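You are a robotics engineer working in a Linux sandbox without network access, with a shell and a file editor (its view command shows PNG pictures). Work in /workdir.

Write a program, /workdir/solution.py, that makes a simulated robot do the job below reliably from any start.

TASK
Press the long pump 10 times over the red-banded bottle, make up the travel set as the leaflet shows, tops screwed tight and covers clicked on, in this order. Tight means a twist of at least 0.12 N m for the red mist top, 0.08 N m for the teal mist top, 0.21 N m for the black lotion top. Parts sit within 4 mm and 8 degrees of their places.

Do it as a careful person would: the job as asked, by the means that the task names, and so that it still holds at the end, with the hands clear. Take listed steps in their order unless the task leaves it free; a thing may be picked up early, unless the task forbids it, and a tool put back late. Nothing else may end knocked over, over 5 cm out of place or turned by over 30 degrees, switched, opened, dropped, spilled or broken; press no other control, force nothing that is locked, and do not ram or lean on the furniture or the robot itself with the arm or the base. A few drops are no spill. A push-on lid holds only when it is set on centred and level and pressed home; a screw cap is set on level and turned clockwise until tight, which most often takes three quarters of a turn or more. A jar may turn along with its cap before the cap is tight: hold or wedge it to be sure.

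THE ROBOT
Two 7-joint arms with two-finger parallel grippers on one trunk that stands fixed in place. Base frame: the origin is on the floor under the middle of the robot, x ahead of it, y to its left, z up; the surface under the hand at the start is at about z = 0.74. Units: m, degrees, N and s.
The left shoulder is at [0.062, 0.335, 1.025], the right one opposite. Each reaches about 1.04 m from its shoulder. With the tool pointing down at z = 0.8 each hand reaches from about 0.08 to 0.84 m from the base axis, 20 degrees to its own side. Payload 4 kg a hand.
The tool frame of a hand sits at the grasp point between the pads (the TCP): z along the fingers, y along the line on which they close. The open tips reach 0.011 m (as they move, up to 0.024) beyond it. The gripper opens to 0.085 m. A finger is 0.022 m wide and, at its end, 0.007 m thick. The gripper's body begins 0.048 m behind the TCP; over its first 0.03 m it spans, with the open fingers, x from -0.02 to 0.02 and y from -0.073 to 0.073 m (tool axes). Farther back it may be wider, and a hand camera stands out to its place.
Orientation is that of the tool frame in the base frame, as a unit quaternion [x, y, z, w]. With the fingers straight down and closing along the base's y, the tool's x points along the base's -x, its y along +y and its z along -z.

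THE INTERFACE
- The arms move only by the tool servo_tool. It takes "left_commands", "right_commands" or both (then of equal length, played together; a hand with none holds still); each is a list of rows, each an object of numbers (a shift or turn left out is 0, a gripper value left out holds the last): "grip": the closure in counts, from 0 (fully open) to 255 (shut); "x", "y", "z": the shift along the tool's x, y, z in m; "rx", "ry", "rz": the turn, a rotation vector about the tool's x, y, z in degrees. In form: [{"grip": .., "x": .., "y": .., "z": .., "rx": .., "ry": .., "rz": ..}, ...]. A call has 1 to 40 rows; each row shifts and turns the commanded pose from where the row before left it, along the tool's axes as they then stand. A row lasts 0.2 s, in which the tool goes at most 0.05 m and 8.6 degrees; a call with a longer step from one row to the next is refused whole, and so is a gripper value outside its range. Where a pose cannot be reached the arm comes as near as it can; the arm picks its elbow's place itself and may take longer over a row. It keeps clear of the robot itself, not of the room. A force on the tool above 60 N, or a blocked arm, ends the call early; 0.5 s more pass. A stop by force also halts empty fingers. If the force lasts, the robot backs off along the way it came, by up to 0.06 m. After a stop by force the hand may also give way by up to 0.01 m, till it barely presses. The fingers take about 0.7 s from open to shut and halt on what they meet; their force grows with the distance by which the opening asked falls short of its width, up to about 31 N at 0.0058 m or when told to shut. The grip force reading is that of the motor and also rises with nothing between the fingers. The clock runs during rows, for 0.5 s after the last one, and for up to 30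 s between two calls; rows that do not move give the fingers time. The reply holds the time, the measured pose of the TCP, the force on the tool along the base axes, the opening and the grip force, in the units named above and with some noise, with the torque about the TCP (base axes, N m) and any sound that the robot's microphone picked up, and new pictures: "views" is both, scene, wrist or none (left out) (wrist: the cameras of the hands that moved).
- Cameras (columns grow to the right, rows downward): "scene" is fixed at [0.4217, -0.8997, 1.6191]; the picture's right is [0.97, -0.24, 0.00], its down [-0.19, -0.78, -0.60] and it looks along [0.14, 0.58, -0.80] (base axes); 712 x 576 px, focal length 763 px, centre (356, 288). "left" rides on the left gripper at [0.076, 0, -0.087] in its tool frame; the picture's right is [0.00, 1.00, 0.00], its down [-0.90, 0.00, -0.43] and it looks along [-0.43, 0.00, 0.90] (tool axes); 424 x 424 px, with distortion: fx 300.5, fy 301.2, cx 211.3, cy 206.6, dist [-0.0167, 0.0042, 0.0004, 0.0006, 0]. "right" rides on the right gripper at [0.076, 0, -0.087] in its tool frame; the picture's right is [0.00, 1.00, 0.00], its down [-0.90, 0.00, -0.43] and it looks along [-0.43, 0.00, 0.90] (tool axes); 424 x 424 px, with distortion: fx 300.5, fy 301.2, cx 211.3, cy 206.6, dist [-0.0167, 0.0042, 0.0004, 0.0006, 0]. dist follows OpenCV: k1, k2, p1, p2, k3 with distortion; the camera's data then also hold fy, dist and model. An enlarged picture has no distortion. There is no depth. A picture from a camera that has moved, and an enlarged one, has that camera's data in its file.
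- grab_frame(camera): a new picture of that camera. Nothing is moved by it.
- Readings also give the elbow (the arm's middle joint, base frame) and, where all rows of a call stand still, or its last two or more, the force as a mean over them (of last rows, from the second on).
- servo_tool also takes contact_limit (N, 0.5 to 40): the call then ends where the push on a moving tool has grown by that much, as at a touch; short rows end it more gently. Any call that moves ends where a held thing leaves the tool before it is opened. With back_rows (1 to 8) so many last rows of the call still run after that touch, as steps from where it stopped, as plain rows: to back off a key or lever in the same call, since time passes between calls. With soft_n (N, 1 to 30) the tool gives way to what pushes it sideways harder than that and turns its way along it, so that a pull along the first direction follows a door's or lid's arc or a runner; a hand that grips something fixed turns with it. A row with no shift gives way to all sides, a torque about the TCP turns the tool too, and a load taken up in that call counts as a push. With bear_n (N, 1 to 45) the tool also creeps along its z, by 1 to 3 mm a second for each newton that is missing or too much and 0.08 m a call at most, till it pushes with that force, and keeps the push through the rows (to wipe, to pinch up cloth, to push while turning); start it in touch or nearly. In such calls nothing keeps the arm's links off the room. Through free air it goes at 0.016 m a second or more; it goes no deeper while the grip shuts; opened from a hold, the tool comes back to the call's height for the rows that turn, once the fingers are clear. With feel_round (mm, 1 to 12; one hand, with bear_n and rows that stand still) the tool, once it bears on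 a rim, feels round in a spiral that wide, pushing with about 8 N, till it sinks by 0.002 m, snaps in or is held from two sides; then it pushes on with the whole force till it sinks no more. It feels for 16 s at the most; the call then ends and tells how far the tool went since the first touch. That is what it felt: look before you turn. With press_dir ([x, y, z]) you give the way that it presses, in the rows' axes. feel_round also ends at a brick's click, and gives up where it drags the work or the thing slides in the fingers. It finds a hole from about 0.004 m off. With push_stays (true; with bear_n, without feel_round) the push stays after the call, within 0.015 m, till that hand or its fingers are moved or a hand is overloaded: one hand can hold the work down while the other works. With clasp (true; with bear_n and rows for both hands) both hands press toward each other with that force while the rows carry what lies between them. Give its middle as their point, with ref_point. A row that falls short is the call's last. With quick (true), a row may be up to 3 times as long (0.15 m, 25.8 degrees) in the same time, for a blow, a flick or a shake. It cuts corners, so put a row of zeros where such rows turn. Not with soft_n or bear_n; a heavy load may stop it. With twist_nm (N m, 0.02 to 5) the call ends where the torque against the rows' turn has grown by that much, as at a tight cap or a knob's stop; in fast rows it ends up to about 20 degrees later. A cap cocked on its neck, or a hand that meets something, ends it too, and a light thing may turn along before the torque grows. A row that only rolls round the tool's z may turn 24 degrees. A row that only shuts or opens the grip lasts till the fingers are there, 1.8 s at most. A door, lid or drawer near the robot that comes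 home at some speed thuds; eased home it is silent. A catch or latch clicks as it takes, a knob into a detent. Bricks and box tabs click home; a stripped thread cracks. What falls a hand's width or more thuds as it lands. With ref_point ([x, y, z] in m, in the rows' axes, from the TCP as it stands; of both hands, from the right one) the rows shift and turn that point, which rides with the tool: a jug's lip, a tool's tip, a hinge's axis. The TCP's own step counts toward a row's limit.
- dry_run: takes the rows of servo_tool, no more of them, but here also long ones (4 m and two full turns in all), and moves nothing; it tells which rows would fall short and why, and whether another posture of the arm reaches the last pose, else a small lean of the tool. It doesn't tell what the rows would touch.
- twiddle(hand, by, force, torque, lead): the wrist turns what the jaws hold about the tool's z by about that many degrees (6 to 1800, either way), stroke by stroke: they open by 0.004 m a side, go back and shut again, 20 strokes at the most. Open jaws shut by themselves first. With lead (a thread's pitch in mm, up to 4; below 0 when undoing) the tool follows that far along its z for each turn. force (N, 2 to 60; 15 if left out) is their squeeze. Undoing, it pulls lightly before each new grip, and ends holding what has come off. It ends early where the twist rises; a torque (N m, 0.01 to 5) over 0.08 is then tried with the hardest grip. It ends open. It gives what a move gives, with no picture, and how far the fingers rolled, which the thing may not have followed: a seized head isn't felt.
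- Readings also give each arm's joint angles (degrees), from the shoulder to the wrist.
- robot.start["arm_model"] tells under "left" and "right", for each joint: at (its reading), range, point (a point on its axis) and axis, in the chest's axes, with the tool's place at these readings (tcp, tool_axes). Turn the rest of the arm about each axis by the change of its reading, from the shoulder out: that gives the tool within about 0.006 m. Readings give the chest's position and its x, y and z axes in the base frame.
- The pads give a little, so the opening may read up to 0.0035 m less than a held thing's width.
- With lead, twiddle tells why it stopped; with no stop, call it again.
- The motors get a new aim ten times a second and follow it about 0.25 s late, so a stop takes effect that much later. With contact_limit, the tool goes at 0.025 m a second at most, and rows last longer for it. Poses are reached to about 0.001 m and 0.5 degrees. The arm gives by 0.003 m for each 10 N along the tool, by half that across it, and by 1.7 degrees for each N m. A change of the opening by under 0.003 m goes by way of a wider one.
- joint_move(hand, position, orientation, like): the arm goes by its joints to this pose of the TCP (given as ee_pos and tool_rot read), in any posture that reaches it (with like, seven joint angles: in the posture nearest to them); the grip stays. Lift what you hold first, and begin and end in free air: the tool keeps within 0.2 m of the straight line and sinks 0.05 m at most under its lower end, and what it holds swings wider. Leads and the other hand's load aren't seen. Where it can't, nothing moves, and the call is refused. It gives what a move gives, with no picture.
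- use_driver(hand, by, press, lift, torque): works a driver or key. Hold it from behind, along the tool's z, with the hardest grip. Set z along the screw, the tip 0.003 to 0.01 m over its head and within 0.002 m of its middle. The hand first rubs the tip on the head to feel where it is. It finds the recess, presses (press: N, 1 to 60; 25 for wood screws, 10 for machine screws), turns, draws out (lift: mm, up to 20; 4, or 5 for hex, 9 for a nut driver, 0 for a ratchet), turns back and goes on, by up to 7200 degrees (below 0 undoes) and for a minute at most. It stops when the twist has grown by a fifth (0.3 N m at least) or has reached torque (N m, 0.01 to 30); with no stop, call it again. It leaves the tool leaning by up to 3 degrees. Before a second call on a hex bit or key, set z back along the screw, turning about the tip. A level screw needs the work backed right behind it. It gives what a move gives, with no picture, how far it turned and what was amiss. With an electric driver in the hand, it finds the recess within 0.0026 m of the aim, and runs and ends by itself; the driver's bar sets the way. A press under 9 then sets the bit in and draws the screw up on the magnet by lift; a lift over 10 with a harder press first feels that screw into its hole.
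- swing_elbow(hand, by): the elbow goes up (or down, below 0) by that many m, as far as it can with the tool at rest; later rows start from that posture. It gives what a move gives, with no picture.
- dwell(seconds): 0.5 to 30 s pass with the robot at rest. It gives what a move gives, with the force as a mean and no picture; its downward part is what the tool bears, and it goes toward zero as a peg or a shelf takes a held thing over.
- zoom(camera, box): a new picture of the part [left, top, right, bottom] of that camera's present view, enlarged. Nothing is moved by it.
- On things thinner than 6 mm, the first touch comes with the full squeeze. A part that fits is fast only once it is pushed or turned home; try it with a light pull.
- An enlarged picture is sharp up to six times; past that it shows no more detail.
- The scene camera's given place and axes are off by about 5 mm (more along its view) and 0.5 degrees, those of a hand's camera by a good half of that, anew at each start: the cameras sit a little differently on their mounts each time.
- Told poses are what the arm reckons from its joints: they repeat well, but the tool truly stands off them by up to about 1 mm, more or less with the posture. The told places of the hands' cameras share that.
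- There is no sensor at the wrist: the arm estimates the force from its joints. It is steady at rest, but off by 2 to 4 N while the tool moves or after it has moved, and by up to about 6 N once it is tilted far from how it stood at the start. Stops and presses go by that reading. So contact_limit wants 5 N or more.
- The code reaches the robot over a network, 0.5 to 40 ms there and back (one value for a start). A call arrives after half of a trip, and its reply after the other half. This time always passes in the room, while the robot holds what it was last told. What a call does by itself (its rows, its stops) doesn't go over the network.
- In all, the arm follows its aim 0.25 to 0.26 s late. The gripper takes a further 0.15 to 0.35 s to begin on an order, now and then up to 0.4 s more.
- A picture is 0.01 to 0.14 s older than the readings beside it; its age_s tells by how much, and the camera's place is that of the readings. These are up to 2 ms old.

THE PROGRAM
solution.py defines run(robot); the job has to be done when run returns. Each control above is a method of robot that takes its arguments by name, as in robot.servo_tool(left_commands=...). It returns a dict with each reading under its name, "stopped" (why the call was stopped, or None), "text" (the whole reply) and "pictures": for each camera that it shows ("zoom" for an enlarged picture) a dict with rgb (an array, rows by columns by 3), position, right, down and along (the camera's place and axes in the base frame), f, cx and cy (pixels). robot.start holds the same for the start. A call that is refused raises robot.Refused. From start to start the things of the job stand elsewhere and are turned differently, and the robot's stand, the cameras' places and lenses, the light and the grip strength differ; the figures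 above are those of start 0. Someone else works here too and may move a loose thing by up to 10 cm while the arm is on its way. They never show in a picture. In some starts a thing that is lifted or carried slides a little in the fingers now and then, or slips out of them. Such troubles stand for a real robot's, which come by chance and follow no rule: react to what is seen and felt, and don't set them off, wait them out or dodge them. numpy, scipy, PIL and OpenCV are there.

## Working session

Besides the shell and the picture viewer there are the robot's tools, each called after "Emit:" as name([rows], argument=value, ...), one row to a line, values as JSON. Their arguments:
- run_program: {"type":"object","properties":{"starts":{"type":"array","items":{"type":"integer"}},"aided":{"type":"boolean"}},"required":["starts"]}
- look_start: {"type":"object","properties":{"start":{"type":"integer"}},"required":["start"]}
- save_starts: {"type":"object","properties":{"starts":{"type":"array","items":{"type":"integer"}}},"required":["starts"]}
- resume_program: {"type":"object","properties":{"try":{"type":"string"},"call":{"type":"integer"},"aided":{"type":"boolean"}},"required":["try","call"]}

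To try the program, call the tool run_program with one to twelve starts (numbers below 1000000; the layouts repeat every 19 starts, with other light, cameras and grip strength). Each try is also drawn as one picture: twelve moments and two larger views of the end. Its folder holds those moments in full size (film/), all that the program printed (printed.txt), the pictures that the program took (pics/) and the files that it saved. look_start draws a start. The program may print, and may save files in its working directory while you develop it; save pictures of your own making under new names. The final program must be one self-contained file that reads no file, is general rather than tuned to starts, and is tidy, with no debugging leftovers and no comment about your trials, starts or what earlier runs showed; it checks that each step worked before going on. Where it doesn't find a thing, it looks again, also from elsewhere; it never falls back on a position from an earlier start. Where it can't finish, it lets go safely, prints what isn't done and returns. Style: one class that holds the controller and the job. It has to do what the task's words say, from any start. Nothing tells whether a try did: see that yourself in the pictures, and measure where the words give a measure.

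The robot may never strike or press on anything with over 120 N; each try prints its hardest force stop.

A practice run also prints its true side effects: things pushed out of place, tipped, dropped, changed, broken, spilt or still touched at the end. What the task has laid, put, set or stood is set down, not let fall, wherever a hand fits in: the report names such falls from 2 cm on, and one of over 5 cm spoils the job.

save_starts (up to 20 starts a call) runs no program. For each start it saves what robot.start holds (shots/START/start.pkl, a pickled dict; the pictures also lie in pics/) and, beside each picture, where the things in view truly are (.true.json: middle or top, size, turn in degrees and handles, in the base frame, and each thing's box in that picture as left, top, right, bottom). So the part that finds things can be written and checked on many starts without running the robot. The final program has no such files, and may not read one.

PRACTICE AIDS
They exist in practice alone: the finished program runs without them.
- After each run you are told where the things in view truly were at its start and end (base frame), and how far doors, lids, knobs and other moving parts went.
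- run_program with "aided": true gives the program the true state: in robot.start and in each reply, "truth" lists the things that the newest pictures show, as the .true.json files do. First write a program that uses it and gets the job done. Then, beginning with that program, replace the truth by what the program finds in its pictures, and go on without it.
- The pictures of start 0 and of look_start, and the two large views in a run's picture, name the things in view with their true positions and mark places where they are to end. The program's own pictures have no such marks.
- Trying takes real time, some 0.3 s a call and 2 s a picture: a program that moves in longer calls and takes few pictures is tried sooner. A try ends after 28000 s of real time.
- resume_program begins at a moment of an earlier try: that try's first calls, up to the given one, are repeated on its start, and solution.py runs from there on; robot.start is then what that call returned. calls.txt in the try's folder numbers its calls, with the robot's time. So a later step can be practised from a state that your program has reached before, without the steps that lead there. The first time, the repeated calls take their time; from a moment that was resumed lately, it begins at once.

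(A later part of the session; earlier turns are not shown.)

View /workdir/v/a.png

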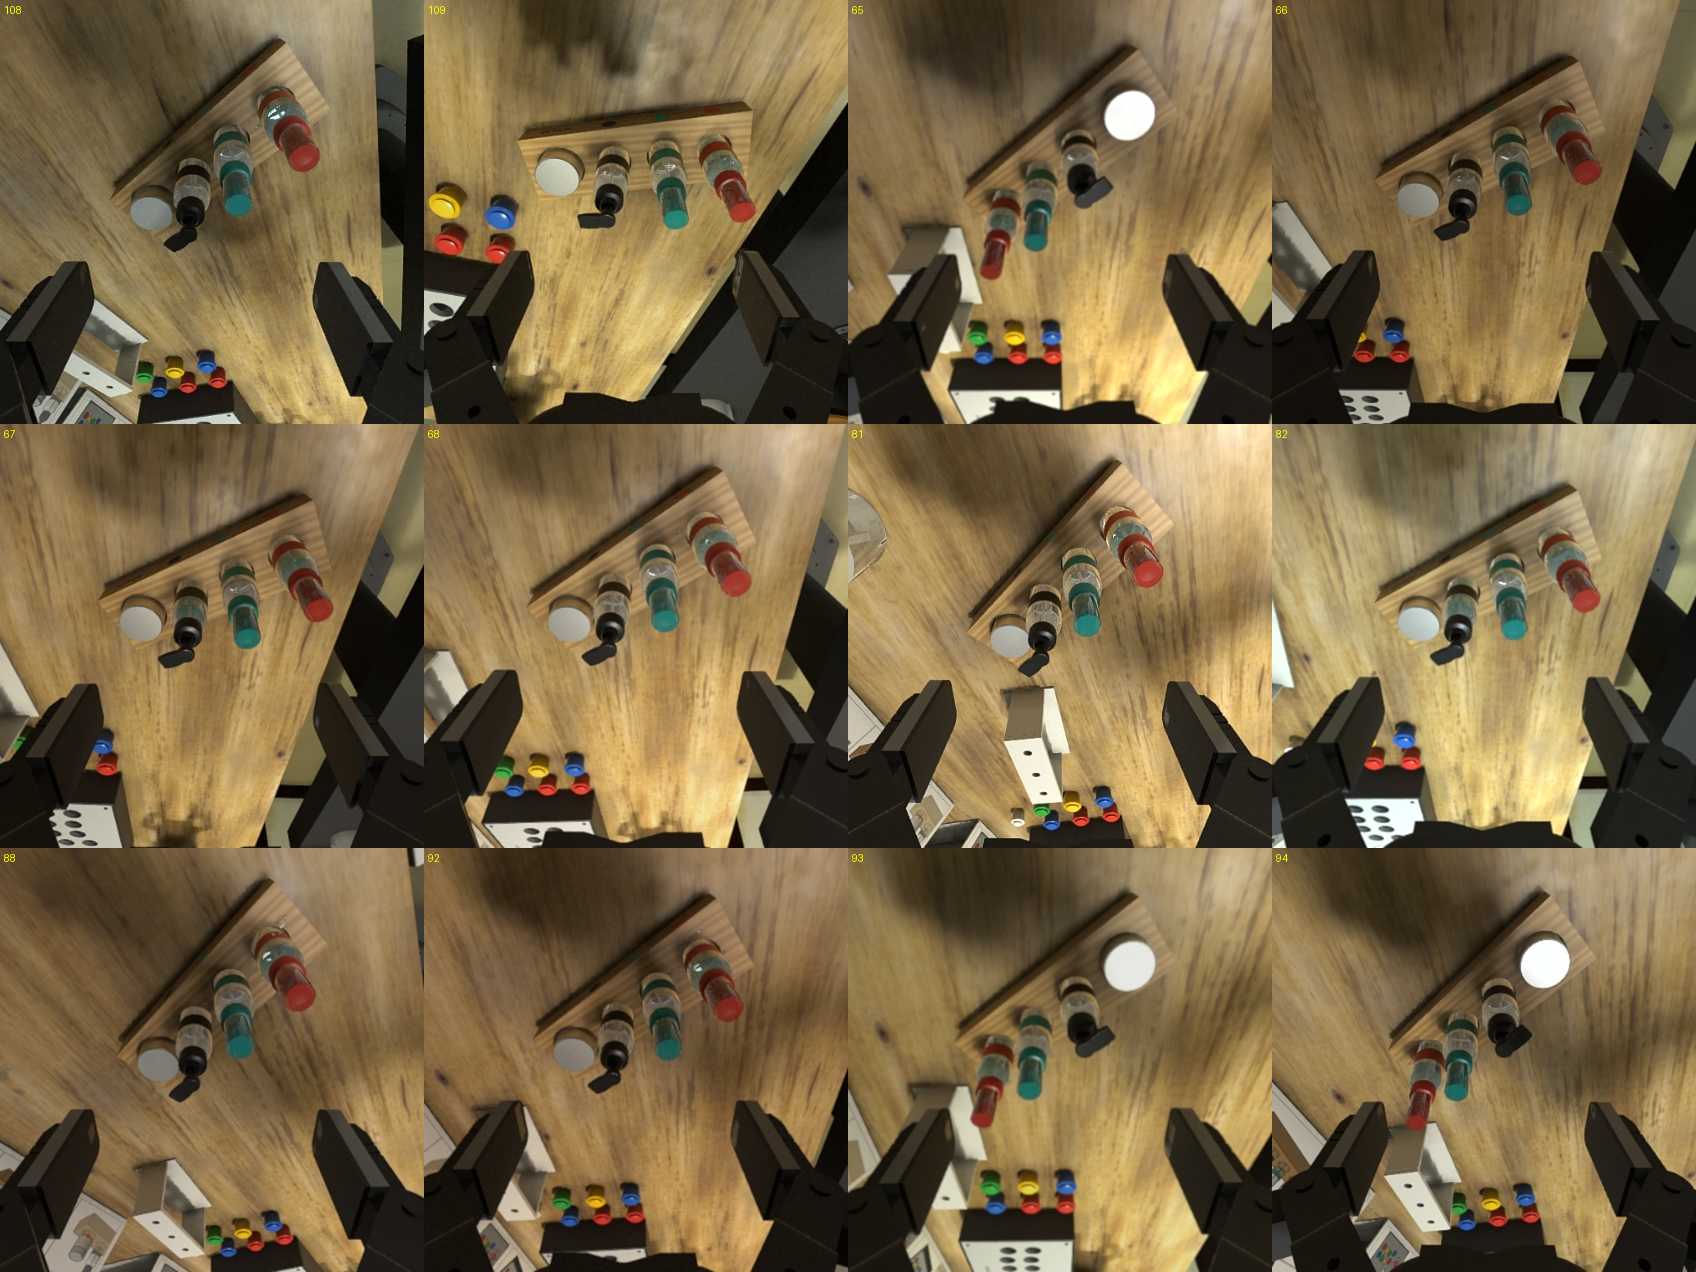

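View /workdir/runs/039_start82/film.png

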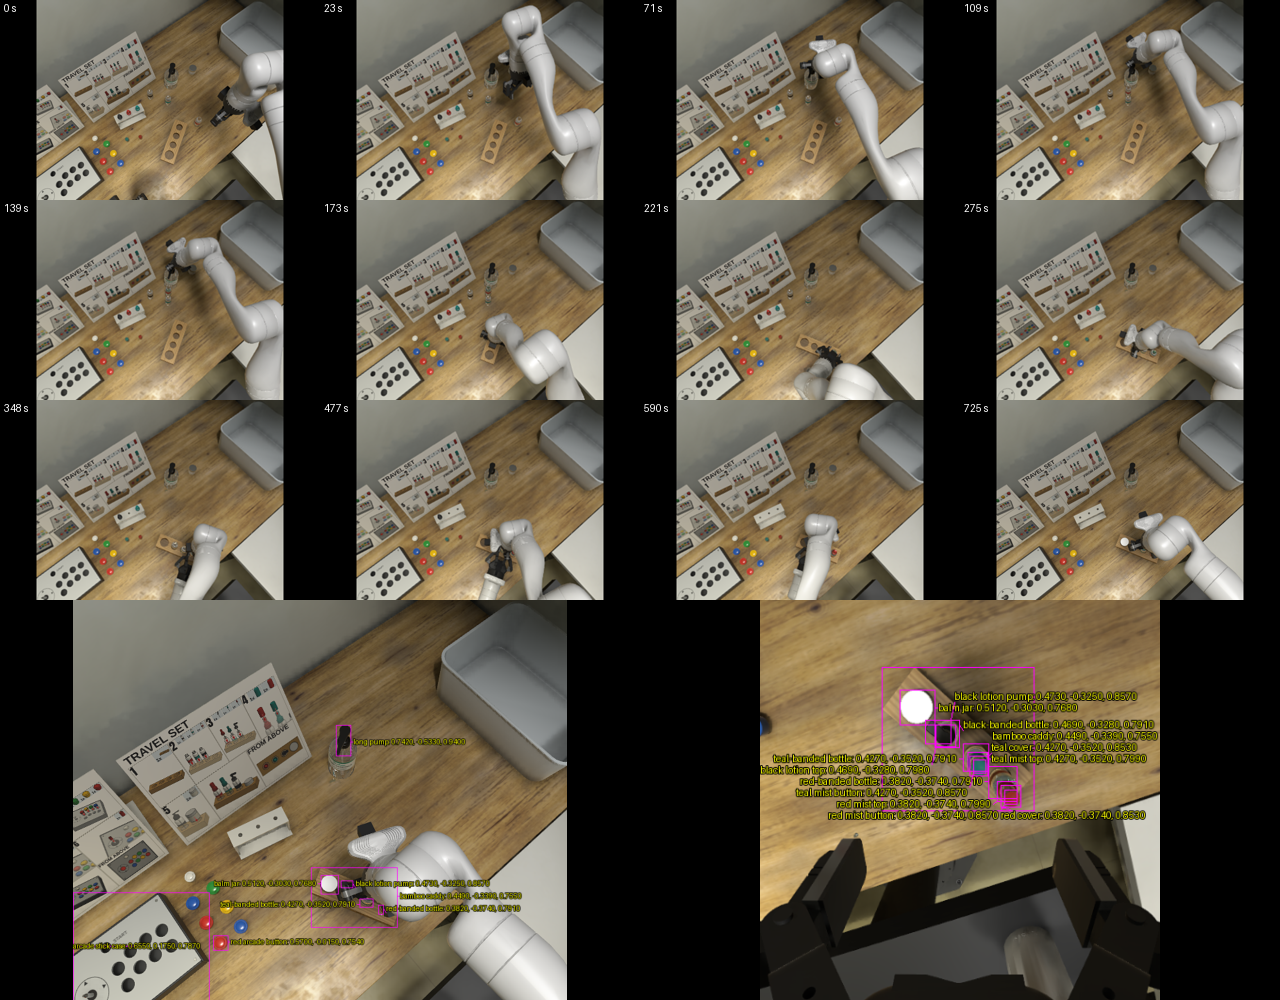

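```bash
cd /workdir && cmp solution.py $(find . -name sol_039.py | head -1) && echo identical && python3 -m py_compile solution.py && echo compiles && wc -l solution.py && grep -nE "^class |^def |open\(|truth|np\.load|pickle|imwrite|imread" solution.py; sed -n 1,40p solution.py
```

```text
identical
compiles
1636 solution.py
92:def arc(tint, radius, height, first, last, count, inward=(-1, 0), alone=True):
102:def flanks(tint, radius, low, high, count):
108:def outlines():
146:def heading(degrees):
152:def pointing(degrees, slope):
158:def azimuth(vector):
162:def wrap(degrees):
166:def grid(centre, half, step):
173:def project(view, points):
179:def cast(view, pixels, height):
185:def sample(image, pixels):
193:def warmth(view, places, height, weights=(2, 2, 1)):
199:def in_sight(view, pixels):
206:def kind_of(name):
210:def attitude(poses):
216:def shifted(poses, level=(0, 0), up=0.0, back=0.0):
224:def densify(path, step, turn):
234:def best_first(poses, costs):
240:def finger_tip(gap):
245:def hand_balls(gap):
263:def open_gap(name):
268:def gripping(name, place, base, yaw, pitch):
277:def righting(thing, yaw):
282:def parts_of(name):
286:def skin_of(name, yaw):
299:class TravelSet:
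1635:def run(robot):
"""Fill the red-banded bottle and make up the travel set.

The right hand does the work and its camera does all the looking.  The left hand holds each
bottle while its top is screwed on.  A pose is (x, y, z, yaw, pitch): at yaw 0 and pitch 0 the
fingers point down with the camera on the robot's side; pitch leans them away from the camera.
"""
import contextlib
import itertools
from functools import partial

import cv2
import numpy as np
from scipy import ndimage
from scipy.optimize import least_squares
from scipy.spatial.distance import cdist
from scipy.spatial.transform import Rotation

TABLE = 0.74
SHOULDER = {'left': np.array([0.062, 0.335, 1.025]), 'right': np.array([0.062, -0.335, 1.025])}
CAMERA, CAMERA_AXIS = np.array([0.076, 0, -0.087]), np.array([-0.429, 0, 0.903])    # in the tool's frame
SURVEY = [(0.36, -0.60, 1.06, -20, 10), (0.56, -0.52, 1.04, 0, 25), (0.54, -0.40, 1.03, 10, 30),
          (0.48, -0.26, 1.06, 70, 20), (0.56, -0.36, 1.05, 70, 25), (0.50, -0.44, 1.05, 90, 25),
          (0.54, -0.50, 1.08, 175, 15), (0.56, -0.36, 1.08, 190, 15), (0.44, -0.06, 1.05, 270, 0),
          (0.56, -0.48, 1.07, 270, 20), (0.68, -0.42, 1.04, 285, 25)]
LEFT_PARK = (0.40, 0.40, 1.15)
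# Where each hand starts its work, and the arm's joint angles there.
READY = {'left': np.array([0.43, 0.02, 0.99, 90, -80]), 'right': np.array([0.43, -0.50, 1.14, 0, 0])}
POSTURE = {'left': [20, 48, 22, 124, 84, -95, -11], 'right': [7, 16, 45, 76, -11, 92, -143]}
YAWS = np.arange(-40.0, 390, 10)
PITCHES = (0, 10, -10, 20, -20, 30, -30, 40, -40, 50)
STROKE = (290, 200, 110)                # the right hand's yaws on a top, from the left hand's heading
MAP_ORIGIN, MAP_SIZE, MAP_STEP = np.array([0.10, -1.00]), np.array([1.00, 1.30]), 0.005
WORK_MIDDLE, WORK_HALF = np.array([0.58, -0.42]), np.array([0.34, 0.46])

COLOURS = ('red', 'teal', 'black')
THINGS = ['pump', 'red bottle', 'teal bottle', 'black bottle', 'jar', 'red cover', 'teal cover',
          'red top', 'teal top', 'black top', 'caddy']
HOLES = {'red': -0.075, 'teal': -0.027, 'black': 0.021, 'jar': 0.073}   # along the caddy
CADDY_TOP = 0.030
BOTTLE_TALL, COVER_TALL = 0.091, 0.028
```

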